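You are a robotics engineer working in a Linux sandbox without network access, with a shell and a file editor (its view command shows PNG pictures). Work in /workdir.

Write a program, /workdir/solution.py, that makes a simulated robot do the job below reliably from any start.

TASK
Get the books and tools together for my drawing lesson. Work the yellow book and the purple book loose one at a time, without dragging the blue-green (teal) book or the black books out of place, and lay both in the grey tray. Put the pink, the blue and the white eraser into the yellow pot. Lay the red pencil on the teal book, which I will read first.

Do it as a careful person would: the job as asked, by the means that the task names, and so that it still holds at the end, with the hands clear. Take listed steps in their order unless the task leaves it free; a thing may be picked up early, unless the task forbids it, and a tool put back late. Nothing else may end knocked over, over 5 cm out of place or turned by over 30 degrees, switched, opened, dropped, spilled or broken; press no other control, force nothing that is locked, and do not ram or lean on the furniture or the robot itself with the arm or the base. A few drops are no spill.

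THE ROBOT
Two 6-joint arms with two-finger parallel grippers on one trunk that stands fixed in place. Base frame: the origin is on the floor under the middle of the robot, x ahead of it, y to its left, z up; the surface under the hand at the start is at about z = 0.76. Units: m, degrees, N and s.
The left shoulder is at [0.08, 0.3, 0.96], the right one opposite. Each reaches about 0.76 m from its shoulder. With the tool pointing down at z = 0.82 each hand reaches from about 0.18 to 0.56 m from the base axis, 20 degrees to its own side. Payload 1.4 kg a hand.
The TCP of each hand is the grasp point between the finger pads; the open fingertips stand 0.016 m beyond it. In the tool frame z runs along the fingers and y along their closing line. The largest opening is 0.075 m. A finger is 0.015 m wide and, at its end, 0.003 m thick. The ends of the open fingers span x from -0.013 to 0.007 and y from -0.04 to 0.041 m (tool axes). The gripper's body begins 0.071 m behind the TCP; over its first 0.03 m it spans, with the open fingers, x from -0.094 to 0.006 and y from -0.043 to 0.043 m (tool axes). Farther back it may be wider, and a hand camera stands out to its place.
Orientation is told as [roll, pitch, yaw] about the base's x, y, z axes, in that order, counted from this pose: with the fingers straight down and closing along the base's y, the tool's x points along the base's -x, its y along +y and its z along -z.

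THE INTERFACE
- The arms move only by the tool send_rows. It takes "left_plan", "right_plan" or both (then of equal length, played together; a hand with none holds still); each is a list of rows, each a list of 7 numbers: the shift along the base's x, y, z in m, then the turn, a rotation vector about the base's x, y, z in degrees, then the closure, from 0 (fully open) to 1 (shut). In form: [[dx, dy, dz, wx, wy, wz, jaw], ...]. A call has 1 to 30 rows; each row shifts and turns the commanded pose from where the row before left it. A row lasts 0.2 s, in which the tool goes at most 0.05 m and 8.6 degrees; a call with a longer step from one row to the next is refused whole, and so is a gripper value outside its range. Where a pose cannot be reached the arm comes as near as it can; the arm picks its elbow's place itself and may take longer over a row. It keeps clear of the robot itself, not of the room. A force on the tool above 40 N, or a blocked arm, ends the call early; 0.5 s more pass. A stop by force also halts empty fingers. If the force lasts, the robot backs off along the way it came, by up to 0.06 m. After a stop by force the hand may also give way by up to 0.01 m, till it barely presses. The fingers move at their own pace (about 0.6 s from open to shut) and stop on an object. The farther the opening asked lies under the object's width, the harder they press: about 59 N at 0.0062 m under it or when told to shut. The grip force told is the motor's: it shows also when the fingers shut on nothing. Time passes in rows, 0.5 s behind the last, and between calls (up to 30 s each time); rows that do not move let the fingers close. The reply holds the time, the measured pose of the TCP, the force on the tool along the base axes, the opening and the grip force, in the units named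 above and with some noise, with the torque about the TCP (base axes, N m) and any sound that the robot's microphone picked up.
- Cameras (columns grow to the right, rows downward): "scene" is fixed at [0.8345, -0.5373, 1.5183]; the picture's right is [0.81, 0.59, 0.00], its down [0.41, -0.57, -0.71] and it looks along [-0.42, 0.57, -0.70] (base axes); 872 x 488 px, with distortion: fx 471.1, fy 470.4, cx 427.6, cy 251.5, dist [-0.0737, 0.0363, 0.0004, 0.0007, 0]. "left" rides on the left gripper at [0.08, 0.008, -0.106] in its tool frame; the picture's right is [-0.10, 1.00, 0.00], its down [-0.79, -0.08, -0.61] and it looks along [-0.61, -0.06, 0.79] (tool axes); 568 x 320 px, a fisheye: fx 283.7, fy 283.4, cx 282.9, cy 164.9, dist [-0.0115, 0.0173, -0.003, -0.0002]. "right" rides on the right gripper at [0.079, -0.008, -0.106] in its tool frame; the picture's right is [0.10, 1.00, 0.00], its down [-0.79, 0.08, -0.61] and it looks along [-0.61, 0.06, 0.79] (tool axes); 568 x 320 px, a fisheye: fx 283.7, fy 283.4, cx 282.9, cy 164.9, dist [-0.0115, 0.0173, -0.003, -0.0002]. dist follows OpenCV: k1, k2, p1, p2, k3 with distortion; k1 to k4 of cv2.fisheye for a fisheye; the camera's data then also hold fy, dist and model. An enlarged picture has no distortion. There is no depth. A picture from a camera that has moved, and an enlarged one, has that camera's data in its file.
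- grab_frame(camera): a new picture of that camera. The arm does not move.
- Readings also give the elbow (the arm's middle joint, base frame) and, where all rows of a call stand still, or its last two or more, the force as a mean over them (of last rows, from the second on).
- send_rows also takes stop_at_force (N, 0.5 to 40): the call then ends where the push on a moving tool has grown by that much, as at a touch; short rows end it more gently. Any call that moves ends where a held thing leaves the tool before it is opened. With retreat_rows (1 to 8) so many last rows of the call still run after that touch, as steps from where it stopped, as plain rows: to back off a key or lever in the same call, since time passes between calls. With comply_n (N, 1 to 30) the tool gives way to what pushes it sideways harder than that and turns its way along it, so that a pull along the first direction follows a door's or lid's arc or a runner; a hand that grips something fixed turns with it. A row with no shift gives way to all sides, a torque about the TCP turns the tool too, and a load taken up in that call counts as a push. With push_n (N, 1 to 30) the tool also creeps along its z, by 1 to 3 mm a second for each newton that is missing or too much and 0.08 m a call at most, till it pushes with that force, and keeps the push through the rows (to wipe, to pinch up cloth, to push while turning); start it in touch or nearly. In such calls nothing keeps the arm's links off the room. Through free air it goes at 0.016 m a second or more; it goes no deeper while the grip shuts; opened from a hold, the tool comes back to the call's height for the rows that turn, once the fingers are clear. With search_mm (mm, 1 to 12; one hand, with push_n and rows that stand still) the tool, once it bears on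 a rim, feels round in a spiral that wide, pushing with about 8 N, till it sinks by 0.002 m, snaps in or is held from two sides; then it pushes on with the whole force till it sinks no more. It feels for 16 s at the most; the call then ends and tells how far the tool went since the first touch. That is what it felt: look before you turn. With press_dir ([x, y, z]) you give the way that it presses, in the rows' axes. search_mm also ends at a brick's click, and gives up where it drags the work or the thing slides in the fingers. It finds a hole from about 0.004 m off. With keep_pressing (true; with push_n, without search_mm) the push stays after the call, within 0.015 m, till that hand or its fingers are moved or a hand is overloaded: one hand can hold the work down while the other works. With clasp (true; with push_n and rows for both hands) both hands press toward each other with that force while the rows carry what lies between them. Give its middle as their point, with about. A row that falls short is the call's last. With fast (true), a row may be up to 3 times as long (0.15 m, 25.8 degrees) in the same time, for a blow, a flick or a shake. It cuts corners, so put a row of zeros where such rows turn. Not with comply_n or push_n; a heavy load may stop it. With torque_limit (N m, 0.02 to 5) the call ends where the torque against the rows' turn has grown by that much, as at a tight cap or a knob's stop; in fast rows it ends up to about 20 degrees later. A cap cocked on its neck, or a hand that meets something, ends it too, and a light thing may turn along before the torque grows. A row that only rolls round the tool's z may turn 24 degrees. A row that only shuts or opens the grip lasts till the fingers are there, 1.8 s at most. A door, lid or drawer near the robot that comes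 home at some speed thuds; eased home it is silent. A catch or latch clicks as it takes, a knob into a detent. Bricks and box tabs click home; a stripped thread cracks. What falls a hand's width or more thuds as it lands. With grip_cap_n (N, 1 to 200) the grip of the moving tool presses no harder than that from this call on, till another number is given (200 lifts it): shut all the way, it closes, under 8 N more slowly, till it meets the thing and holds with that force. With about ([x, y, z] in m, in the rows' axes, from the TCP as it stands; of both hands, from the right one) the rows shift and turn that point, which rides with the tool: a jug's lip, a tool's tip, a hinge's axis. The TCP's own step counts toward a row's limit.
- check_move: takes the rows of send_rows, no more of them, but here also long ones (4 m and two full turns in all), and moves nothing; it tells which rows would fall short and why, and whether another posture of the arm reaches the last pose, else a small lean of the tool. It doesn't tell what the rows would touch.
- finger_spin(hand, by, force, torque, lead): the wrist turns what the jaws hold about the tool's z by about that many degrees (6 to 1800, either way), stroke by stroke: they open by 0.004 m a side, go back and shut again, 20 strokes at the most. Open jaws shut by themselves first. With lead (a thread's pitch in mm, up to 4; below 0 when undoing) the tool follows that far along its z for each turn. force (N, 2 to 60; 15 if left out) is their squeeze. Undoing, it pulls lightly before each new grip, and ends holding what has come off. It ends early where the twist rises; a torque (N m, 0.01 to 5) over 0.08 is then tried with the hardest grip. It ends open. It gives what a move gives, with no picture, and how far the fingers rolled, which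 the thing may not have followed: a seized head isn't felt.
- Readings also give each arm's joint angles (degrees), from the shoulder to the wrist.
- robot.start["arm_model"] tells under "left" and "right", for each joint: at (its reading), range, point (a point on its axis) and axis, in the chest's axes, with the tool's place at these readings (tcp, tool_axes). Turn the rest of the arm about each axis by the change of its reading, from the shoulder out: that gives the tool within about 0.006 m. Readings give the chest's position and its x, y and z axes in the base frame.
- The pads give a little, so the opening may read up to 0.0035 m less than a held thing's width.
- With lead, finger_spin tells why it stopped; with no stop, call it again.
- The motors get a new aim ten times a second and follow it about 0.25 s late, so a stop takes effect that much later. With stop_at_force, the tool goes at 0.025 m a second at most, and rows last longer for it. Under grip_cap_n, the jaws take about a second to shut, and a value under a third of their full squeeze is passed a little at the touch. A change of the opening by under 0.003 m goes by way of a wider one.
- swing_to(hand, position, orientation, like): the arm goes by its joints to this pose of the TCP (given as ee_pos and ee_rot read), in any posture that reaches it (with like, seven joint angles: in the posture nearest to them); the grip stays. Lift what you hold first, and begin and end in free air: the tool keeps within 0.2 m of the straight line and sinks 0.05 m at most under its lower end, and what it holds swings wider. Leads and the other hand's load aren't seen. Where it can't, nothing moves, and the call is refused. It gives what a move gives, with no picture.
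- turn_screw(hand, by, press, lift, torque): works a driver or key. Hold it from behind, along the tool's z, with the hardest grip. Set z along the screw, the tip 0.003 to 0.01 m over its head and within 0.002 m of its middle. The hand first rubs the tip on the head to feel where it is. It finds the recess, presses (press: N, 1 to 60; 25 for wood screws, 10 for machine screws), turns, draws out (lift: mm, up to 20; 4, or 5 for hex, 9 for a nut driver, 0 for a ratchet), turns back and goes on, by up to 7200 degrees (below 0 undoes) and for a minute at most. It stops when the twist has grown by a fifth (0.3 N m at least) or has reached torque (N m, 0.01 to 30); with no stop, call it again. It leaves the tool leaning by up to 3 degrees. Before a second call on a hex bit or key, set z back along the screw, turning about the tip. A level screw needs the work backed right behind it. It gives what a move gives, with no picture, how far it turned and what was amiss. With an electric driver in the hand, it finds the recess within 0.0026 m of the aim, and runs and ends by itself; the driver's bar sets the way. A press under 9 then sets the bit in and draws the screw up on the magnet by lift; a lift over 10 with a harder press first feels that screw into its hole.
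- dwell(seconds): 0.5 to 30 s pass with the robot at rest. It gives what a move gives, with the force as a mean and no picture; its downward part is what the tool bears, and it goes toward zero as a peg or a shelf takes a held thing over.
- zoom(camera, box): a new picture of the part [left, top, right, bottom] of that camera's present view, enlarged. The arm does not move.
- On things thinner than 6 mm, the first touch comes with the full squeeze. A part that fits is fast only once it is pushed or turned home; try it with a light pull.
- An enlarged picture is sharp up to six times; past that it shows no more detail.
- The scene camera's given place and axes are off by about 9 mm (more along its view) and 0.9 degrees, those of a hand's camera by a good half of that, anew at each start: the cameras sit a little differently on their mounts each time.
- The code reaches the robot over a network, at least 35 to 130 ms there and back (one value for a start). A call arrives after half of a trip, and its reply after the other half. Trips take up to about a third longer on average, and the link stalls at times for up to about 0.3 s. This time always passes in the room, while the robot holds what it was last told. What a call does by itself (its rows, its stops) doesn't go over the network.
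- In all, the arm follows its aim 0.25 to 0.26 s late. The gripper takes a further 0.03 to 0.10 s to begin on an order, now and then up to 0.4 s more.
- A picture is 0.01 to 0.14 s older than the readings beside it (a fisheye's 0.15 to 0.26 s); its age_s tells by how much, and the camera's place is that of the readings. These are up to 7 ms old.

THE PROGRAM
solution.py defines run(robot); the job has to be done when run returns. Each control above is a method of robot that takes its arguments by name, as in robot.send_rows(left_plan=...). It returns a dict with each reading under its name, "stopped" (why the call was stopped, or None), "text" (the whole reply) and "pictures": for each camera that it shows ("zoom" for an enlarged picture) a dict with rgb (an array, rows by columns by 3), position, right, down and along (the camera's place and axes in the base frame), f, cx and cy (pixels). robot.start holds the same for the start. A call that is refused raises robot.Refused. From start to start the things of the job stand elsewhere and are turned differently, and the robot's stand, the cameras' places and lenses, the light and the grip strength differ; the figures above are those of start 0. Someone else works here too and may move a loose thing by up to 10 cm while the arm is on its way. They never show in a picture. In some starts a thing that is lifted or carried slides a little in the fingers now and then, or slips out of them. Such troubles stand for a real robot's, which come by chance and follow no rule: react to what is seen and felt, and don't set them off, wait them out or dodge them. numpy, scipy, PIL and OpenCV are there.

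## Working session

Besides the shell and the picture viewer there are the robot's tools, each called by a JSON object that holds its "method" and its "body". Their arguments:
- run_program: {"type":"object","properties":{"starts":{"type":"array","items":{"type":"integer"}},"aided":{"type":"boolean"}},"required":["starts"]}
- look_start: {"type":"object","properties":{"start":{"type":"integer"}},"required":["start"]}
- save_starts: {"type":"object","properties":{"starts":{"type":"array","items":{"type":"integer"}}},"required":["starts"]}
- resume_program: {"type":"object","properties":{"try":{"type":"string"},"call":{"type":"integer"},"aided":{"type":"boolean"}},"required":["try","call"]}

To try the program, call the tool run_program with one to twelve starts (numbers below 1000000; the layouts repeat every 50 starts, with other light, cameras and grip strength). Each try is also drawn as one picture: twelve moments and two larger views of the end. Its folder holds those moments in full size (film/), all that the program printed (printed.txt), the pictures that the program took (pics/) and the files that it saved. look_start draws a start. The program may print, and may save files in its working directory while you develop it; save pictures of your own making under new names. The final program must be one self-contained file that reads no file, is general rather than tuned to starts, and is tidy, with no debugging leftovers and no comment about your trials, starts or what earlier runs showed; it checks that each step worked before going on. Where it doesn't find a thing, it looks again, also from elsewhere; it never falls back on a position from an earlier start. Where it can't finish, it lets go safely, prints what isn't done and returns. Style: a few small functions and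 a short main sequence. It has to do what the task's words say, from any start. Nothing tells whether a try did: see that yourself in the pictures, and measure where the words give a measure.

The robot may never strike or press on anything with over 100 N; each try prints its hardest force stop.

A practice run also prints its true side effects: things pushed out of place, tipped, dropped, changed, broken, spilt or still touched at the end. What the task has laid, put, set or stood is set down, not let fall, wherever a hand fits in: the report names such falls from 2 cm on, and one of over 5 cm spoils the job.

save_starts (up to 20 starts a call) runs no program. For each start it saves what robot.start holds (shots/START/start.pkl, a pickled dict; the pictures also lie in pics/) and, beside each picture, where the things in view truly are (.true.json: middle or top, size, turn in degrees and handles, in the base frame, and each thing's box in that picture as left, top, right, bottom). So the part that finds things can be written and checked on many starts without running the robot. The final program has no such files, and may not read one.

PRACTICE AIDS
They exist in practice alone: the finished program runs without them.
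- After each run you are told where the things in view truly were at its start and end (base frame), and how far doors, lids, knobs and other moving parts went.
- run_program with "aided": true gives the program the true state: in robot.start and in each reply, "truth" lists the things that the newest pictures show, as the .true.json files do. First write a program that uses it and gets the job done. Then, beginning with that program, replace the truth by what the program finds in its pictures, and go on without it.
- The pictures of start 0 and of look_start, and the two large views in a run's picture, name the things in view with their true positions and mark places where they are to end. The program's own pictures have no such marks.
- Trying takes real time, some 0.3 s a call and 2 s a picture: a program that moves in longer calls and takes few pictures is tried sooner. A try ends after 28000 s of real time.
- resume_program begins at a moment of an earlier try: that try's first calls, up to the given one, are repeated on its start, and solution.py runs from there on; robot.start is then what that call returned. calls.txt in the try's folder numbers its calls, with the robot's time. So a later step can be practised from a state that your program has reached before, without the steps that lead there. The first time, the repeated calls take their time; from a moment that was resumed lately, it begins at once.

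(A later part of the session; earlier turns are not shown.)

View /workdir/runs/014_start22/snaps0.png

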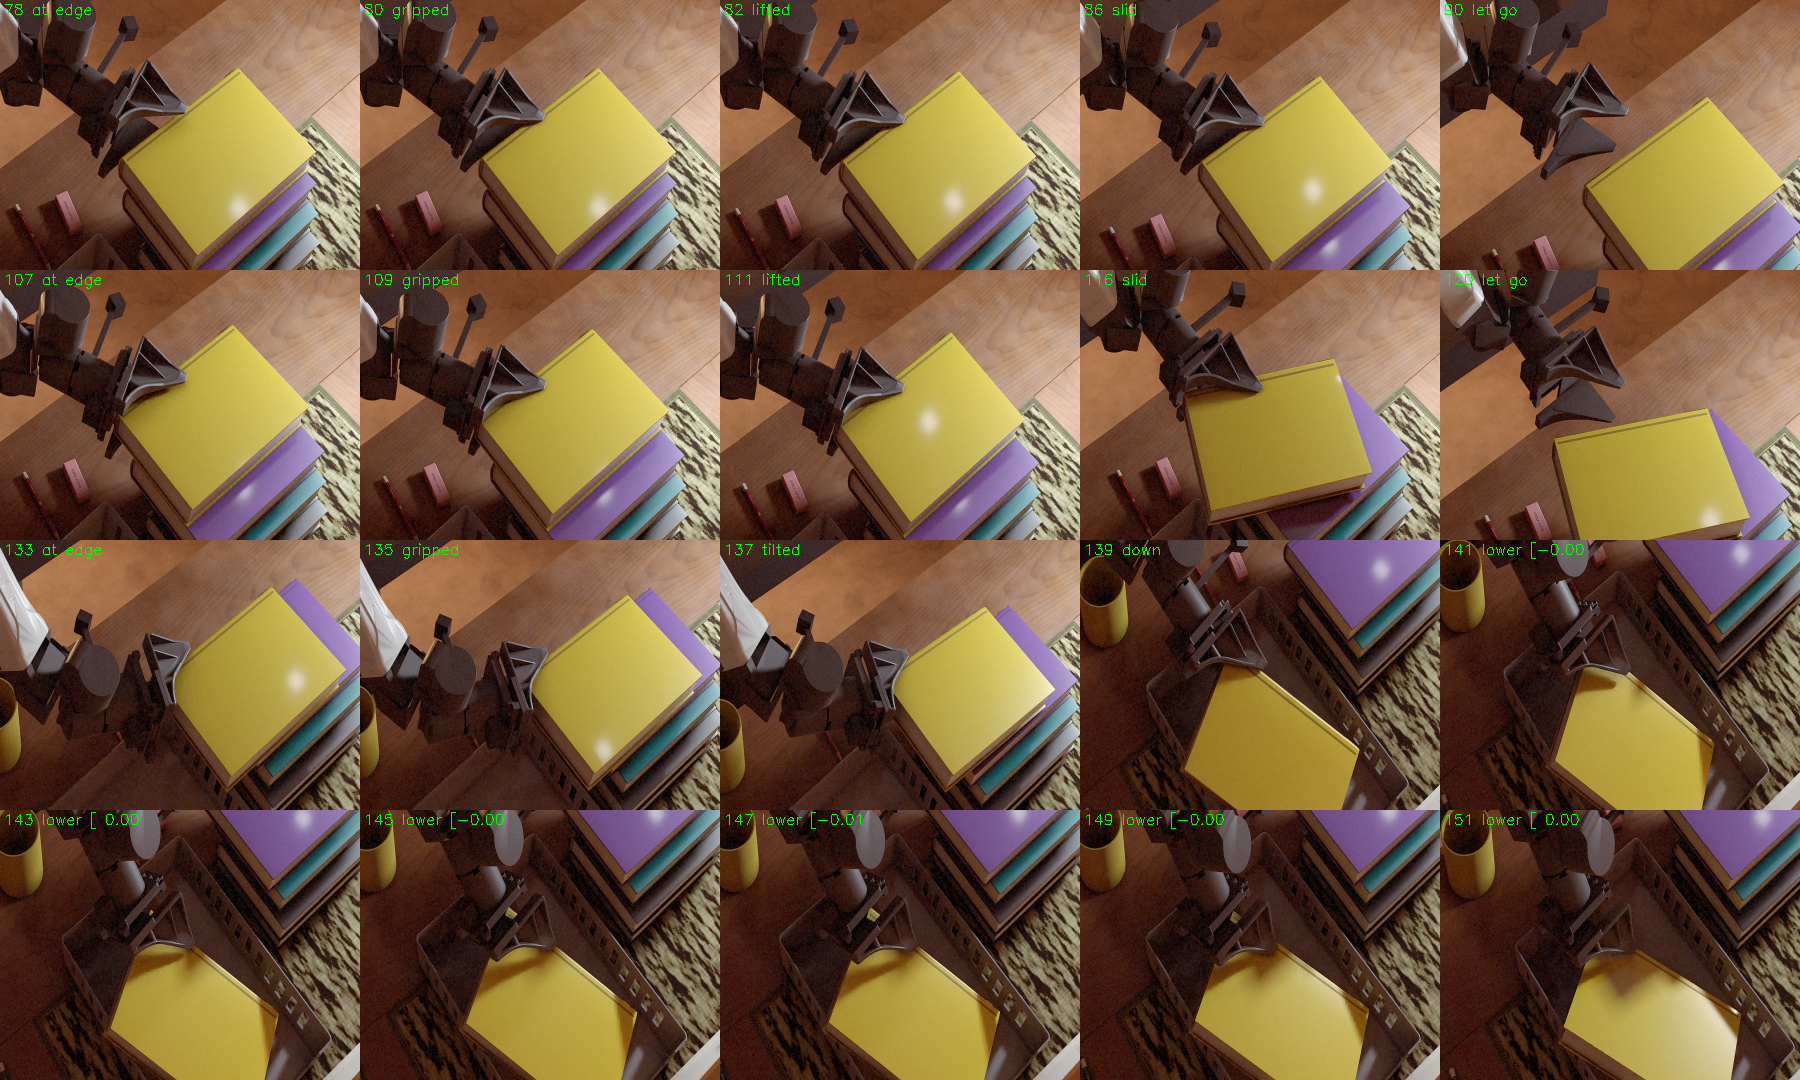

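```bash
cd /workdir && ls src dev runs && cat src/a_base.py
```

```text
dev:
ba.py
ba2.py
build.sh
cal.pkl
ex1.py
ex2.py
ex3.py
ex4.py
ex5.py
ex6.py
ex7.py
ex8.py
ex9.py
exlib.py
exlib2.py
fitk.py
hook.py
lag.py
lay.py
ld.py
lib.py
mont.py
moves.py
reach.py
reach2.py
snap.py
t1.py
t10.py
t11.py
t2.py
t3.py
t4.py
t5.py
t6.py
t7.py
t8.py
t9.py
tab.py
truecam.py
v1.py
zm.py

runs:
002_start1
004_start2
005_start2
006_start5
007_start5
008_start5
009_start5
010_start5
011_start11
011_start21
011_start6
012_start0
012_start11
012_start12
012_start2
012_start22
012_start28
012_start3
012_start38
012_start39
012_start4
012_start7
012_start8
013_start5
014_start22
014_start8

src:
a_base.py
b_calib.py
c_find.py
d_look.py
e_books.py
g_main.py
"""Gets a drawing lesson ready: two books into the tray, three erasers into the pot, the red pencil onto the teal book."""
from collections import namedtuple
from itertools import combinations, product

import cv2
import numpy as np
from scipy.optimize import approx_fprime

TABLE = 0.76
CLEAR = 0.98  # a height at which the tool clears everything on the desk
X, Y, Z = np.eye(3)
DOWN = np.diag([-1.0, 1.0, -1.0])
OPEN = 0.075
TIP = 0.014  # how far the fingertips stand beyond the TCP
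APEXES = np.array([[0.0066, y, 0.01] for y in (-0.0388, 0, 0.0388)])  # the tips that the camera sees, open and shut
ERRORS = np.repeat([0.5, 3, 0.004, 0.3, 0.003], 3)  # usual errors: arm and wrist zeros, camera's place and turn, tool's place
HOME = np.array([0, 27, 93, 60, 90, 0])
STIFFNESS = np.array([80, 72, 75, 10, 10, 10])  # of the joints' motors, N m per radian
FLEX = 1.3  # degrees that a joint bends unread under the arm's own weight, per m of lever


class Failed(Exception):
    """A step did not work."""


# ---------------------------------------------------------------- geometry

def turn(axis, degrees):
    return cv2.Rodrigues(axis * np.radians(degrees))[0]


def rotation(start, end):
    """The rotation vector, in degrees, from one set of axes to another."""
    return np.degrees(cv2.Rodrigues(end @ start.T)[0][:, 0])


def unit(v):
    return v / np.linalg.norm(v, axis=-1, keepdims=True)


def wrap(degrees, period=360):
    return (degrees + period / 2) % period - period / 2


def along(heading):
    return turn(Z, heading) @ X


def bearing(v):
    return np.degrees(np.arctan2(v[1], v[0]))


def aim(heading, pitch, roll=0):
    """Tool axes with the fingers pointing along a heading, pitched down and rolled about themselves."""
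    return turn(Z, heading) @ turn(Y, pitch - 90) @ turn(Z, roll) @ DOWN


class Pose(namedtuple("Pose", "position axes opening weight lever", defaults=(None, 0, 0))):
    """A place for the tool, with the opening to take there and a weight that hangs at a lever from it."""

    def moved(self, shift):
        return self._replace(position=self.position + shift)

    def high(self):
        return self.moved(Z * max(0, CLEAR - self.position[2]))


def hand_parts(width):
    """Corner points, in the tool frame, of the two fingers and of the gripper's body."""
    finger = np.array([[0.007, 0, TIP], [0.007, 0.003, TIP], [-0.007, 0, TIP], [-0.007, 0.003, TIP],
                       [0.008, 0.031, -0.055], [-0.03, 0.031, -0.055], [-0.065, 0.004, -0.055], [0.008, 0.004, -0.07]])
    finger = finger + Y * width / 2
    half = max(0.046, width / 2 + 0.031)
    return [finger, finger * [1, -1, 1], np.array(list(product((-0.094, 0.008), (-half, half), (-0.066, -0.09))))]


class View:
    """A picture and the place it was taken from."""

    def __init__(self, pic):
        self.pic, self.rgb = pic, pic["rgb"]
        self.position = np.array(pic["position"], float)
        self.axes = np.array([pic["right"], pic["down"], pic["along"]], float).T
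        self.lens = np.array([[pic["f"], 0, pic["cx"]], [0, pic.get("fy", pic["f"]), pic["cy"]], [0, 0, 1]])
        self.clear = np.ones(self.rgb.shape[:2], np.uint8)

    def pixels(self, points):
        x, y, z = np.moveaxis((points - self.position) @ self.axes, -1, 0)
        r, k = np.hypot(x, y) + 1e-9, self.pic.get("dist", np.zeros(4))
        if self.pic.get("model") == "fisheye":
            a = np.arctan2(r, z)
            a = a * np.polyval([k[3], k[2], k[1], k[0], 1], np.minimum(a * a, 2))
        else:
            a = r / np.maximum(z, 1e-3)
            a = a * np.polyval([k[1], k[0], 1], np.minimum(a * a, 2))
        return np.stack([x * a / r, y * a / r], -1) * self.lens.diagonal()[:2] + self.lens[:2, 2]

    def rays(self, pixels):
        """Directions, in the camera's axes, through pixels of a hand camera."""
        flat = cv2.fisheye.undistortPoints(np.array(pixels, float)[None], self.lens, np.array(self.pic["dist"]))[0]
        return unit(np.c_[flat, np.ones(len(flat))])

    def hide(self, points, margin=5):
        """Marks the part of the picture that a convex body covers."""
        hull = cv2.convexHull(self.pixels(points).astype(np.int32))
        cv2.fillConvexPoly(self.clear, hull, 0)
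        cv2.polylines(self.clear, [hull], True, 0, 2 * margin)


# ---------------------------------------------------------------- arms

class Arm:
    """One arm. Its poses are (position, axes) of the true tool: the readings corrected by the calibration."""

    def __init__(self, robot, name):
        self.robot, self.name, self.reply = robot, name, robot.start
        model, chest = robot.start["arm_model"][name], np.array(robot.start["chest position"])
        self.at, self.range, points, axes = (np.delete(model[k], 2, 0) for k in ("at", "range", "point", "axis"))
        self.points, self.axes = points + chest, unit(axes)
        self.tool = model["tcp"] + chest, np.array(model["tool_axes"]).T
        self.range += [2, -2]
        self.range[2, 0] = 24  # short of the stretched elbow
        self.zero, self.mount, self.shift = np.zeros(6), np.zeros(6), np.zeros(3)
        self.command, self.opening = self.joints(), OPEN

    def read(self, key):
        return np.array(self.reply[f"{self.name}_{key}"])

    def joints(self):
        return np.delete(self.read("joint angles"), 2)

    def chain(self, q, shift=0):
        """The tool's position and axes, and the joints' points and axes, at these angles."""
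        rot, points, axes = np.eye(3), [], []
        for angle, point, axis in zip(q - self.at, self.points, self.axes):
            step = turn(axis, angle)
            points.append(rot @ point + shift)
            axes.append(rot @ axis)
            rot, shift = rot @ step, shift + rot @ (point - step @ point)
        return rot @ self.tool[0] + shift, rot @ self.tool[1], np.array(points), np.array(axes)

    def true_chain(self, q):
        _, _, points, axes = self.chain(q)
        flex = -FLEX * np.cross(axes, points[4] - points)[:, 2] * [0, 1, 1, 0, 0, 0]
        return self.chain(q + self.zero + flex, self.shift)

    def correct(self, zero, mount, offset):
        """Sets the joints' zeros, the camera's mount and how far off the tool is in the home posture."""
        self.zero, self.mount = zero, mount
        self.shift = self.shift + offset + self.chain(HOME)[0] - self.true_chain(HOME)[0]

    def pose(self):
        return Pose(*self.true_chain(self.joints())[:2])

    def solve(self, pose):
        """Joint readings that come nearest to a pose, and by how much they miss it."""
        q, (low, high) = HOME, self.range.T
        for _ in range(40):
            p, rot, points, pivots = self.true_chain(q)
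            error = np.r_[pose.position - p, 0.1 * np.radians(rotation(rot, pose.axes))]
            slope = np.vstack([np.cross(pivots, p - points).T, 0.1 * pivots.T])
            for _ in range(2):
                step = np.degrees(np.linalg.solve(slope.T @ slope + 1e-4 * np.eye(6), slope.T @ error))
                slope = slope * ~((q <= low) & (step < 0) | (q >= high) & (step > 0))
            if np.abs(step).max() < 0.02:
                break
            q = np.clip(q + step * min(1, 25 / np.abs(step).max()), low, high)
        return q, np.linalg.norm(error)

    def reaches(self, *poses):
        return all(self.solve(pose)[1] < 0.001 for pose in poses)

    def brace(self, pose):
        """The joint command under which the soft arm sags into the pose with its load."""
        q = self.solve(pose)[0]
        _, _, points, pivots = self.true_chain(q)
        torque = pose.weight * np.cross(pivots, pose.position + pose.lever - points)[:, 2]
        return np.clip(q + np.degrees(torque / STIFFNESS), *self.range.T)

    def play(self, path, openings, **options):
        """Sends one row for each set of joint angles."""
        poses = [self.chain(q) for q in [self.command, *path]]
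        rows = [np.r_[b[0] - a[0], rotation(a[1], b[1]), 1 - w / OPEN].tolist() for a, b, w in zip(poses, poses[1:], openings)]
        self.reply = self.robot.send_rows(**{f"{self.name}_plan": rows}, **options)
        self.command, self.opening = path[-1], openings[-1]
        if self.reply["stopped"] or "out of reach" in self.reply["text"]:
            self.command = self.joints()
            raise Failed(f"the {self.name} arm was stopped: {self.reply['stopped'] or 'out of reach'}")

    def ramp(self, start, end, step):
        """Joint angles from start to end, with the tool's steps no longer than given."""
        for n in range(1, 200):
            path = np.linspace(start, end, n + 1)
            poses = [self.chain(q) for q in path]
            if all(np.linalg.norm(b[0] - a[0]) < step and np.linalg.norm(rotation(a[1], b[1])) < 8 for a, b in zip(poses, poses[1:])):
                return list(path[1:])

    def go(self, *poses, step=0.04, **options):
        """Moves through these poses, each as nearly as the arm can take it."""
        path, openings = [self.command], [self.opening]
        for pose in poses:
            ramp = self.ramp(path[-1], self.brace(pose), step)
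            path += ramp
            openings += list(np.linspace(openings[-1], openings[-1] if pose.opening is None else pose.opening, len(ramp) + 1)[1:])
        for i in range(1, len(path), 30):
            self.play(path[i:i + 30], openings[i:i + 30], **options)

    def settle(self, pose, step=0.015):
        """Goes to a pose and takes out what friction leaves between the tool and it."""
        error = aim_off = np.zeros(3)
        for _ in range(4):
            aim_off = aim_off + 0.8 * error
            self.go(pose.moved(aim_off), step=step)
            error = pose.position - self.pose().position
            print("      settle", (error * 1000).round(1))  #DBG
            if not 0.002 < np.linalg.norm(error) < 0.025:
                break

    def grip(self, opening, force=200):
        """Sets the fingers and tells the opening they come to."""
        self.play([self.command] * 2, [opening] * 2, grip_cap_n=force)
        return self.read("grip_width")

    def travel(self, pose):
        """Goes to a pose over the top of everything on the desk."""
        self.go(self.pose().high(), pose.high(), pose)

    def shoot(self):
        self.reply = self.robot.dwell(seconds=0.5)
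        return self.robot.grab_frame(camera=self.name)["pictures"][self.name], self.joints(), self.read("grip_width")

    def camera(self, pic, q, play=0):
        """The hand camera's view, put at its true place."""
        view = View(pic)
        (p0, rot0), (p, rot) = self.chain(q)[:2], self.true_chain(q + play)[:2]
        view.position = p + rot @ (rot0.T @ (view.position - p0) + self.mount[:3])
        view.axes = rot @ turn(self.mount[3:], 1) @ rot0.T @ view.axes
        return view

    def view(self, pic, q, width):
        view, (p, rot) = self.camera(pic, q), self.true_chain(q)[:2]
        for part in hand_parts(width):
            view.hide(p + part @ rot.T)
        return view

    def look(self):
        return self.view(*self.shoot())
```

```bash
cd /workdir && cat src/b_calib.py src/c_find.py
```

```text
# ---------------------------------------------------------------- calibration

def matched_rays(views):
    """Features seen in two views each: the two views' numbers, and the two rays in the cameras' axes."""
    sift, features, matches = cv2.SIFT_create(contrastThreshold=0.02), [], []
    for view in views:
        points, marks = sift.detectAndCompute(np.sqrt(255 * view.rgb.mean(2)).astype(np.uint8), view.clear)
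        features.append((view.rays([p.pt for p in points]), marks))
    for i, j in combinations(range(len(views)), 2):
        pairs = cv2.BFMatcher().knnMatch(features[i][1], features[j][1], k=2)
        pairs = [a for a, b in pairs if a.distance < 0.72 * b.distance]
        if len(pairs) >= 20:
            a, b = features[i][0][[p.queryIdx for p in pairs]], features[j][0][[p.trainIdx for p in pairs]]
            good = cv2.findEssentialMat(a[:, :2] / a[:, 2:], b[:, :2] / b[:, 2:], np.eye(3), cv2.RANSAC, 0.999, 0.004)[1]
            if good is not None and good.sum() >= 15:
                matches += [(i, j, a[k], b[k]) for k in np.flatnonzero(good)]
    if len(matches) < 100:
        raise Failed("the hand camera shows too little to calibrate the arm")
    return [np.array(column) for column in zip(*matches)]


def fingertips(shut, opened):
    """Pixels of the tips, from left to right, of an open finger, the shut pair and the other open finger."""
    change = np.log((opened.rgb + 15.0) / (shut.rgb + 15.0))[80:190, 150:420]
    change = np.linalg.norm(change - np.median(change, axis=(0, 1)), axis=2)
    count, labels, stats, _ = cv2.connectedComponentsWithStats(cv2.medianBlur((change > 0.45).astype(np.uint8), 3))
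    tips = []
    for label in 1 + np.argsort(-stats[1:, cv2.CC_STAT_AREA])[:3]:
        rows, columns = np.nonzero(labels == label)
        tips.append((150 + columns[rows < rows.min() + 3].mean(), 80 + rows.min()))
    return sorted(tips)


def ray_misfit(views, i, j, a, b):
    """In pixels: how far matched rays pass each other, and how far from the table top they meet."""
    places, axes = np.array([v.position for v in views]), np.array([v.axes for v in views])
    a, b = np.einsum("nij,nj->ni", axes[i], a), np.einsum("nij,nj->ni", axes[j], b)
    base = unit(places[j] - places[i])
    na, nb = np.cross(base, a), np.cross(base, b)
    on_table = places[i] + a * ((TABLE + 0.001 - places[i, 2]) / np.minimum(a[:, 2], -0.05))[:, None]
    return (283 * (na * b).sum(1) / np.sqrt((na * na + nb * nb).sum(1) + 1e-6),
            200 * (np.cross(unit(on_table - places[j]), b) * unit(na)).sum(1))


def calibrate(arms, shots, tips):
    """Fits the arms' errors so that the views agree with each other, with the table top and with the fingertips."""
    matches = matched_rays([arm.view(*shot) for arm, shot in shots])
    count = len(matches[0])

    def misfit(x):
        fingers = []
        for arm, errors in zip(arms, x[:30].reshape(2, 15) * ERRORS):
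            arm.correct(*np.split(errors, [6, 12]))
            (pic, q, _), pixels = tips[arm]
            p, rot = arm.true_chain(q)[:2]
            fingers += list(arm.camera(pic, q).pixels(p + APEXES @ rot.T) - pixels)
        backlash = x[30:].reshape(-1, 3) @ (0.12 * np.eye(6)[[0, 4, 5]])
        views = [arm.camera(pic, q, play) for (arm, (pic, q, _)), play in zip(shots, backlash)]
        return np.concatenate([*ray_misfit(views, *matches), *fingers])

    x = np.zeros(30 + 3 * len(shots))
    for scale in (15, 10, 5, 3, 2, 1, 1, 0.5, 0.5, 0.5):
        error, slope = misfit(x), approx_fprime(x, misfit, 1e-3)
        weight = np.repeat([1, scale < 3, 10], [count, count, 12]) / (scale ** 2 + error ** 2)
        x -= np.linalg.solve(weight * slope.T @ slope + np.eye(len(x)), weight * slope.T @ error + x)
    if np.median(np.abs(misfit(x)[:count])) > 1:
        raise Failed("the hand cameras' views do not agree")
    r = misfit(x); n = count  #DBG
    return n, np.median(np.abs(r[:n])), (np.abs(r[n:2*n]) < 1).mean(), r[2*n:], x[:30].reshape(2, 15) * ERRORS  #DBG


# ---------------------------------------------------------------- finding things

class Thing:
    """A box or a can. Its colour is given as spans of warmth and of magenta; a match under least is not it."""

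    def __init__(self, name, size, warmth, magenta, least, can=False):
        self.name, self.size, self.spans, self.least, self.can = name, np.array(size), np.array([warmth, magenta]), least, can
        self.top, self.yaw = None, 0  # the middle of its top, and the heading of its length

    def outline(self, yaw):
        if self.can:
            return np.array([along(a) for a in range(0, 360, 10)]) * self.size[0] / 2
        return (np.array([[1, 1, 0], [1, -1, 0], [-1, -1, 0], [-1, 1, 0]]) * self.size / 2) @ turn(Z, yaw).T

    def distance(self, points):
        """How far the nearest of these points is from the thing, or from whatever bears it."""
        local = (np.atleast_2d(points) - self.top) @ turn(Z, self.yaw)
        beside = np.hypot(*local.T[:2]) - self.size[0] / 2 if self.can else (np.abs(local) - self.size / 2)[:, :2].max(1)
        return np.maximum(beside, local[:, 2]).min()


YELLOW = Thing("yellow book", (0.236, 0.16, 0.034), (-0.3, 1.2), (-9, -0.35), 0.4)
PURPLE = Thing("purple book", (0.236, 0.16, 0.034), (-0.2, 1.2), (0.25, 9), 0.4)
TEAL = Thing("teal book", (0.22, 0.16, 0.034), (-9, -0.1), (-9, 0.1), 0.4)
TRAY = Thing("tray", (0.345, 0.255, 0.065), (0, 0.85), (-0.1, 0.25), 0.3)
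POT = Thing("pot", (0.082, 0.082, 0.1), (-0.2, 1.6), (-9, -0.3), 0.3, can=True)
PINK = Thing("pink eraser", (0.06, 0.023, 0.013), (0.25, 1.4), (0.2, 0.55), 0.45)
BLUE = Thing("blue eraser", (0.032, 0.018, 0.011), (-0.6, 0.45), (0.07, 0.35), 0.5)
WHITE = Thing("white eraser", (0.042, 0.02, 0.012), (-0.1, 0.6), (-0.2, 0.1), 0.5)
PENCIL = Thing("red pencil", (0.122, 0.008, 0.007), (0.35, 9), (0.18, 9), 0.33)
THINGS = YELLOW, PURPLE, TEAL, TRAY, POT, PINK, BLUE, WHITE, PENCIL


def blur(image, sigma):
    return cv2.GaussianBlur(image.astype(np.float32), (0, 0), sigma)


def edges(image, floor):
    """Edge directions as doubled angles, so that an edge counts alike whichever side is brighter."""
    gx, gy = np.gradient(np.atleast_3d(blur(image, 1)), axis=(0, 1))
    return np.dstack([(gx * gx - gy * gy).sum(2), (2 * gx * gy).sum(2)]) / ((gx * gx + gy * gy).sum(2) + floor ** 2)[..., None]


def evidence(thing, views, grid):
    """For a level grid of points, as a mean over the views: the edges there, and whether it has the thing's colour."""
    total, weights = 0, 1e-3
    for view in views:
        pixels = view.pixels(grid).astype(np.float32)
        rgb = cv2.remap(blur(view.rgb, 0.8), pixels, None, cv2.INTER_LINEAR)
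        tint = np.log(blur(rgb, 0.6) + 1) @ [[1, 0.5], [-1, -1.5], [0, 1]]
        like = np.clip(np.minimum(tint - thing.spans[:, 0], thing.spans[:, 1] - tint).min(2) / 0.15, -0.5, 0.5)
        ray = view.position - grid
        weight = cv2.erode(cv2.remap(view.clear, pixels, None, cv2.INTER_NEAREST), np.ones((7, 7)))
        weight = (weight * ray[..., 2] ** 2 / np.linalg.norm(ray, axis=2) ** 4)[..., None]
        total, weights = total + weight * np.dstack([edges(np.log(rgb + 6), 0.05), like]), weights + weight
    return np.dsplit((total / weights).astype(np.float32), [2])


def template(thing, yaw, cell, radius):
    """What evidence() gives for the thing, scaled so that a perfect match scores 1."""
    mask = np.zeros((8 * radius + 4,) * 2, np.float32)
    cv2.fillConvexPoly(mask, np.rint(4 * (thing.outline(yaw)[:, 1::-1] / cell + radius) + 1.5).astype(np.int32), 1)
    mask = cv2.resize(mask, None, fx=0.25, fy=0.25, interpolation=cv2.INTER_AREA)
    rim, ring = edges(mask, 1), (blur(mask, 3) - mask).clip(0)
    return rim / np.linalg.norm(rim, axis=2).sum(), mask / mask.sum() - ring / ring.sum()


def match(thing, views, top, reach, yaws, cell):
    """The best score, place and yaw for the thing within reach of a point at the height of its top."""
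    radius = int(np.hypot(*thing.size[:2]) / 2 / cell) + 7
    steps = np.ceil(np.broadcast_to(reach, 2) / cell).astype(int)
    grid = np.stack(np.meshgrid(*(np.arange(-n, n + 1) for n in steps + radius), 0, indexing="ij"), -1)[:, :, 0]
    seen = evidence(thing, views, top + cell * grid)
    scores = np.sqrt([np.multiply(*(cv2.matchTemplate(a, b, cv2.TM_CCORR).clip(0) for a, b in zip(seen, template(thing, yaw, cell, radius))))
                      for yaw in yaws])
    k, *best = np.unravel_index(scores.argmax(), scores.shape)
    return scores.max(), top + cell * np.r_[best - steps, 0], yaws[k]


def locate(thing, views, top, reach):
    """Searches for the thing, coarsely and then finely. Where it is found, its place is noted."""
    cell = np.clip(thing.size[1] / 30, 0.002, 0.004)
    step = np.degrees(2 * cell / thing.size[0])
    score, top, yaw = match(thing, views, np.array(top), reach, [0] if thing.can else np.arange(0, 180, step), cell)
    if score > thing.least:
        _, thing.top, thing.yaw = match(thing, views, top, 3 * cell, yaw + step * np.linspace(-2, 2, 13), cell / 2)
    seen(thing, score, top)  #DBG
    return score > thing.least
```

```bash
cd /workdir && cat src/d_look.py src/e_books.py src/g_main.py dev/hook.py dev/build.sh dev/snap.py
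```

```text
# ---------------------------------------------------------------- looking

SURVEY = {  # position, heading, pitch and roll of the tool
    "left": [((0.25, 0.2, 0.99), 0, 89, 0), ((0.33, 0.08, 1.0), -5, 87, 0), ((0.42, 0.05, 1.05), -30, 70, 0),
             ((0.42, 0.22, 1.13), 0, 62, 0), ((0.45, 0.25, 1.08), 20, 40, -90), ((0.48, 0.44, 1.02), 0, 65, -50),
             ((0.45, 0.35, 1.03), -10, 60, 50), ((0.42, 0.3, 1.08), 0, 42, 0)],
    "right": [((0.25, -0.3, 0.99), 0, 89, 0), ((0.36, -0.32, 1.0), 0, 89, 0), ((0.48, -0.28, 1.0), 15, 75, 50),
              ((0.42, -0.1, 1.03), 5, 77, 0), ((0.48, -0.12, 1.02), 15, 70, -45), ((0.56, -0.08, 0.99), 25, 45, -90),
              ((0.42, 0.12, 1.03), 35, 18, -90), ((0.44, 0.16, 1.06), 35, 33, -90), ((0.46, -0.15, 1.08), 5, 42, 0)]}


def park(arm):
    side = np.sign(arm.points[0, 1])
    arm.travel(Pose(np.array([0.2, 0.52 * side, 0.99]), aim(55 * side, 85)))


def survey(arm):
    """Takes pictures all over the arm's side of the desk. The last one has the fingers against the wall."""
    shots = []
    for position, *angles in SURVEY[arm.name]:
        arm.travel(Pose(np.array(position), aim(*angles), 0))
        shots.append(arm.shoot())
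    return shots


def get_bearings(arms):
    """Calibrates the arms and notes where the things are."""
    shots, tips = [], {}
    for arm in arms:
        start = arm.pose()
        arm.go(start.moved(0.03 * (Z - X)), start.moved((0.3 - start.position[0]) * X).high())
        shots += [(arm, shot) for shot in survey(arm)]
        arm.grip(OPEN)
        tips[arm] = shots[-1][1], fingertips(arm.view(*shots[-1][1]), arm.look())
        park(arm)
    calibrate(arms, shots, tips)
    for a in arms: print(a.name, a.zero.round(1), (a.mount[:3] * 1000).round(1), (a.shift * 1000).round(1)); note(cal=(a.name, a.zero, a.mount, a.shift))  #DBG
    views = [arm.view(*shot) for arm, shot in shots]
    for thing in THINGS:
        thing.top = None
        if thing not in (PURPLE, TEAL) and search_desk(thing, views):
            for view in views:
                view.hide(thing.top + thing.outline(thing.yaw), 2)


def search_desk(thing, views):
    """Looks for the thing all over the desk; for a book, at every height of a pile."""
    if thing.size[1] < 0.1:
        return locate(thing, views, (0.4, -0.1, TABLE + thing.size[2]), (0.22, 0.45))
    heights = TABLE + thing.size[2] * np.arange(1, 2 if thing is TRAY else 7)
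    matches = [match(thing, views, np.array([0.58, 0.05, z]), (0.25, 0.35), np.arange(0, 180, 3), 0.006) for z in heights]
    return locate(thing, views, max(matches, key=lambda m: m[0])[1], 0.02)


def viewpoint(arm, thing, roll):
    """A pose, as steep as the arm can take, from which the hand camera sees the thing clear of the fingers."""
    distance = 0.28 + 0.4 * thing.size[1]
    target = np.array([0.08, 0, -0.106]) + distance * np.array([-0.36, 0, 0.93])
    for pitch in range(90, 20, -6):
        axes = aim(bearing(thing.top - arm.points[0]) - roll / 4, pitch, roll)
        pose = Pose(thing.top - axes @ target, axes, 0).high()
        if arm.reaches(pose):
            break
    return pose


def find(arm, thing):
    """Finds the thing anew: first round where it was last, from up to three sides, then all over the desk."""
    views = []
    for roll in (0, -60, 50) if thing.top is not None else ():
        arm.travel(viewpoint(arm, thing, roll))
        views.append(arm.look())
        if len(views) > (thing.size[1] > 0.1) and locate(thing, views, thing.top, 0.12):
            return
    if not search_desk(thing, views + [arm.view(*shot) for shot in survey(arm)]):
        raise Failed(f"the {thing.name} is not to be seen")


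# ---------------------------------------------------------------- books

BOOK_WEIGHT = 9
THICKNESS = 0.034
PINCH, GRASP = 0.016, 0.038  # how deep the fingers go over an edge


class Edge(namedtuple("Edge", "middle heading span skew")):
    """A book's edge: its middle, the heading and the distance to the opposite edge, and the hand's skew to that heading."""

    def hold(self, depth, pitch, slope=0, opening=None, share=0):
        """The hand at this edge, with the book raised by it to a slope and a share of its weight in the hand."""
        frame = turn(Z, self.heading) @ turn(Y, pitch)
        axes = frame @ aim(self.skew, 0, -90)
        inward = depth * frame[:, 0] - TIP * axes[:, 2]
        edge = self.middle + Z * self.span * np.sin(np.radians(slope))
        return Pose(edge + inward, axes, opening, share * BOOK_WEIGHT, (share == 1) * self.span / 2 * frame[:, 0] - inward)


def edge_of(book, side, skew):
    """The book's long (side 1) or short (side 0) edge that faces the right arm."""
    heading = wrap(book.yaw + 90 * side - 30, 180) + 30
    return Edge(book.top - Z * THICKNESS / 2 - along(heading) * book.size[side] / 2, heading, book.size[side], skew)


def take_edge(arm, edge, depth, pitch):
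    arm.travel(edge.hold(-0.04, pitch, opening=0.062))
    arm.settle(edge.hold(-0.012, pitch))
    arm.settle(edge.hold(depth, pitch), step=0.008)
    snap("at edge")  #DBG
    if not 0.029 < arm.grip(0) < 0.042:
        raise Failed("the fingers did not close on the book")
    snap("gripped")  #DBG


def slide_book(arm, edge, goal, depth):
    """Lifts the book a little by an edge, moves that edge to the goal and lets go."""
    take_edge(arm, edge, depth, 8)
    arm.go(edge.hold(depth, 8, 4, share=0.45), step=0.01)
    snap("lifted")  #DBG
    arm.settle(goal.hold(depth, 8, 4, share=0.45), step=0.008)
    snap("slid")  #DBG
    arm.go(goal.hold(depth, 8), step=0.01)
    arm.grip(0.062)
    arm.go(goal.hold(-0.04, 8), step=0.015)
    snap("let go")  #DBG


def work_loose(left, right, book, below):
    """Draws the book out over the pile, and turns it if the tray needs that. Tells the edge to carry it by."""
    spine = edge_of(book, 1, 20)
    slide_book(right, spine, spine._replace(middle=spine.middle - 0.03 * along(spine.heading)), PINCH)
    find(left, book)
    park(left)
    if abs(wrap(TRAY.yaw, 180)) > 45:
        return edge_of(book, 1, 20)
    spine = edge_of(book, 1, 30)
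    slide_book(right, spine, spine._replace(middle=spine.middle + [0.01, -0.02, 0], heading=spine.heading - 30), 0.033)
    find(left, book)
    park(left)
    return edge_of(book, 0, 5)


def lay_in_tray(arm, edge, floor):
    """Carries the book over, rests its far edge in the tray and lets it down along the lower finger."""
    take_edge(arm, edge, GRASP, 12)
    arm.go(edge.hold(GRASP, 12, 12, share=0.45), step=0.012)
    snap("tilted")  #DBG
    heading = wrap(TRAY.yaw, 90)
    bed = edge._replace(middle=np.r_[TRAY.top[:2], floor] - (edge.span / 2 - 0.025) * along(heading), heading=heading)
    slope = np.degrees(np.arcsin(0.095 / edge.span))

    def lowered(depth, pitch, height, share, shut=False):
        slope = np.degrees(np.arcsin(height / edge.span))
        gape = np.radians(pitch - slope)
        opening = min(OPEN, (THICKNESS + GRASP * np.sin(gape)) / np.cos(gape))
        pose = bed.hold(depth, pitch, slope, 0 if shut else opening, share)
        return pose.moved(pose.axes[:, 1] * np.sign(pose.axes[2, 1]) * opening / 2)

    over = bed.hold(GRASP, 20, share=1)
    carry = [edge.hold(GRASP, 12, 12, share=1).moved(0.035 * Z), over.moved(Z * (edge.middle[2] + 0.05 - floor)),
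             lowered(GRASP, slope, 0.095, 1, True), lowered(GRASP, slope, 0.095, 0.5, True)]
    arm.go(*carry, step=0.045)
    snap("down")  #DBG
    for stage in (GRASP, 42, 0.08, 0.5), (GRASP, 48, 0.065, 0.5), (GRASP, 52, 0.045, 0.5), (0.015, 55, 0.026, 0.4), (0, 57, 0.016, 0.2), (-0.02, 57, 0.016, 0):
        arm.go(lowered(*stage), step=0.006)
        snap("lower %s" % (lowered(*stage).position - arm.pose().position))  #DBG
    arm.go(lowered(-0.02, 57, 0.1, 0), step=0.02)
    snap("out")  #DBG


def book_to_tray(left, right, book, below, floor):
    find(left, book)
    park(left)
    below.top = book.top - Z * THICKNESS
    edge = work_loose(left, right, book, below)
    lay_in_tray(right, edge, floor)
    book.top = np.r_[TRAY.top[:2], floor + THICKNESS]
    find(right, book)


def run(robot):
    left, right = arms = Arm(robot, "left"), Arm(robot, "right")
    get_bearings(arms)
    book_to_tray(left, right, YELLOW, PURPLE, TABLE + 0.004)
    book_to_tray(left, right, PURPLE, TEAL, TABLE + 0.038)


# ======================= dev logging =======================
import pickle as _pk, traceback as _tb, time as _tm
np.set_printoptions(precision=3, suppress=True, linewidth=200)
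LOG = []; TRUTH = {}; SHOWN = {}; SNAPS = []
SNAP = globals().get('SNAP', 0)
_NM = {'tray': 'drawing tray', 'pot': 'pencil pot', 'pink eraser': 'big eraser', 'blue eraser': 'small eraser', 'white eraser': 'eraser', 'red pencil': 'two B pencil'}
def _truth(r):
    T = r.get('truth', []); books = [t for t in T if t['name'] == 'book' and t['size'][2] > .23]
    for t in T:
        for k, v in _NM.items():
            if t['name'] == v: TRUTH[k] = t
        if t['name'] == 'book' and t['size'][2] < .225 and t['centre'][2] > .83: TRUTH['teal book'] = t
    if len(books) == 2 and 'yellow book' not in TRUTH: TRUTH['purple book'], TRUTH['yellow book'] = sorted(books, key=lambda t: t['centre'][2])
    elif len(books) == 2:
        d = lambda t, k: np.linalg.norm(np.subtract(t['centre'], TRUTH[k]['centre']))
        if min(d(books[0], 'yellow book'), d(books[1], 'purple book')) > min(d(books[1], 'yellow book'), d(books[0], 'purple book')): books.reverse()
        TRUTH['yellow book'], TRUTH['purple book'] = books
class _Proxy:
    def __init__(s, r): s._r = r; s.start = r.start; s.Refused = r.Refused; LOG.append(('start', {}, r.start)); s.n = 0; s.last = r.start; _truth(r.start); SHOWN.update(TRUTH); s.hand = 'right'
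    def __getattr__(s, k):
        def f(**a):
            r = getattr(s._r, k)(**a); LOG.append((k, a, r)); s.n += 1; _truth(r)
            if 'left_ee_pos' in r: s.last = r
            if k == 'send_rows': s.hand = 'left' if 'left_plan' in a else 'right'; s.rows = len(a[s.hand + '_plan'])
            odd = [l[:200] for l in r['text'].split('\n') if not l.startswith(('left_', 'right_', 'chest', 't:', 'stops so', 'taken', 'zoom', 'grip')) and 'allow' not in l and 'times; it has' not in l]
            if odd and k != 'zoom': print('  !', s.n, k, odd)
            return r
        return f
def note(**a): LOG.append(('note', a, {}))
def seen(thing, score, top):
    t = TRUTH.get(thing.name); ok = score > thing.least; p = thing.top if ok else top
    note(seen=(thing.name, score, p, thing.yaw))
    print('   [%d] %s %s %.2f' % (PROXY.n, 'seen' if ok else 'NOT SEEN', thing.name, score), p, round(thing.yaw, 1), '' if t is None else 'err %s' % ((p - np.r_[t['centre'][:2], t['foot_top_z'][1]]) * 1000).round())
def snap(label):
    r = PROXY.last; h = PROXY.hand; o = '   [%d] %s rows %d w %.4f f %s' % (PROXY.n, label, PROXY.rows, r[h + '_grip_width'], r[h + '_contact_force'])
    if SNAP:
        v = View(PROXY.start['pictures']['scene']); p = np.array(r[h + '_ee_pos']); u = v.pixels(p); k = int(SNAP * 470 / np.linalg.norm(p - v.position))
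        x, y = int(np.clip(u[0], k, 871 - k)), int(np.clip(u[1], k * .75, 487 - k * .75))
        im = PROXY.zoom(camera='scene', box=[x - k, y - int(k * .75), x + k, y + int(k * .75)])['pictures']['zoom']['rgb']
        im = cv2.resize((255 * (im[..., ::-1] / 255.) ** .6).astype('uint8'), (360, 270), interpolation=cv2.INTER_AREA); cv2.putText(im, '%d %s' % (PROXY.n, label[:12]), (3, 14), 0, .5, (0, 255, 0), 1); SNAPS.append(im)
    for k, t in TRUTH.items():
        if k in SHOWN and np.abs(np.subtract(t['centre'], SHOWN[k]['centre'])).max() > .0015: o += ' | %s %s %s' % (k, t['centre'], t['foot_top_z']); SHOWN[k] = t
        SHOWN.setdefault(k, t)
    print(o)
_run = run
def run(robot):
    global PROXY
    PROXY = _Proxy(robot)
    try: _run(PROXY)
    finally:
        _pk.dump(LOG, open('log.pkl', 'wb')); print('cpu', round(_tm.process_time()))
        for n in range(0, len(SNAPS), 20):
            ims = SNAPS[n:n + 20]; ims += [ims[0] * 0] * (-len(ims) % 5); cv2.imwrite('snaps%d.png' % (n // 20), np.vstack([np.hstack(ims[i:i + 5]) for i in range(0, len(ims), 5)]))
#!/bin/sh
# build.sh [final | extra files...]
cd /workdir
if [ "$1" = final ]; then cat src/*.py | grep -v '#DBG' > solution.py; else cat src/*.py "$@" dev/hook.py > solution.py; fi
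python -c "import ast;ast.parse(open('solution.py').read())" && wc -l solution.py
SNAP=0.2
```

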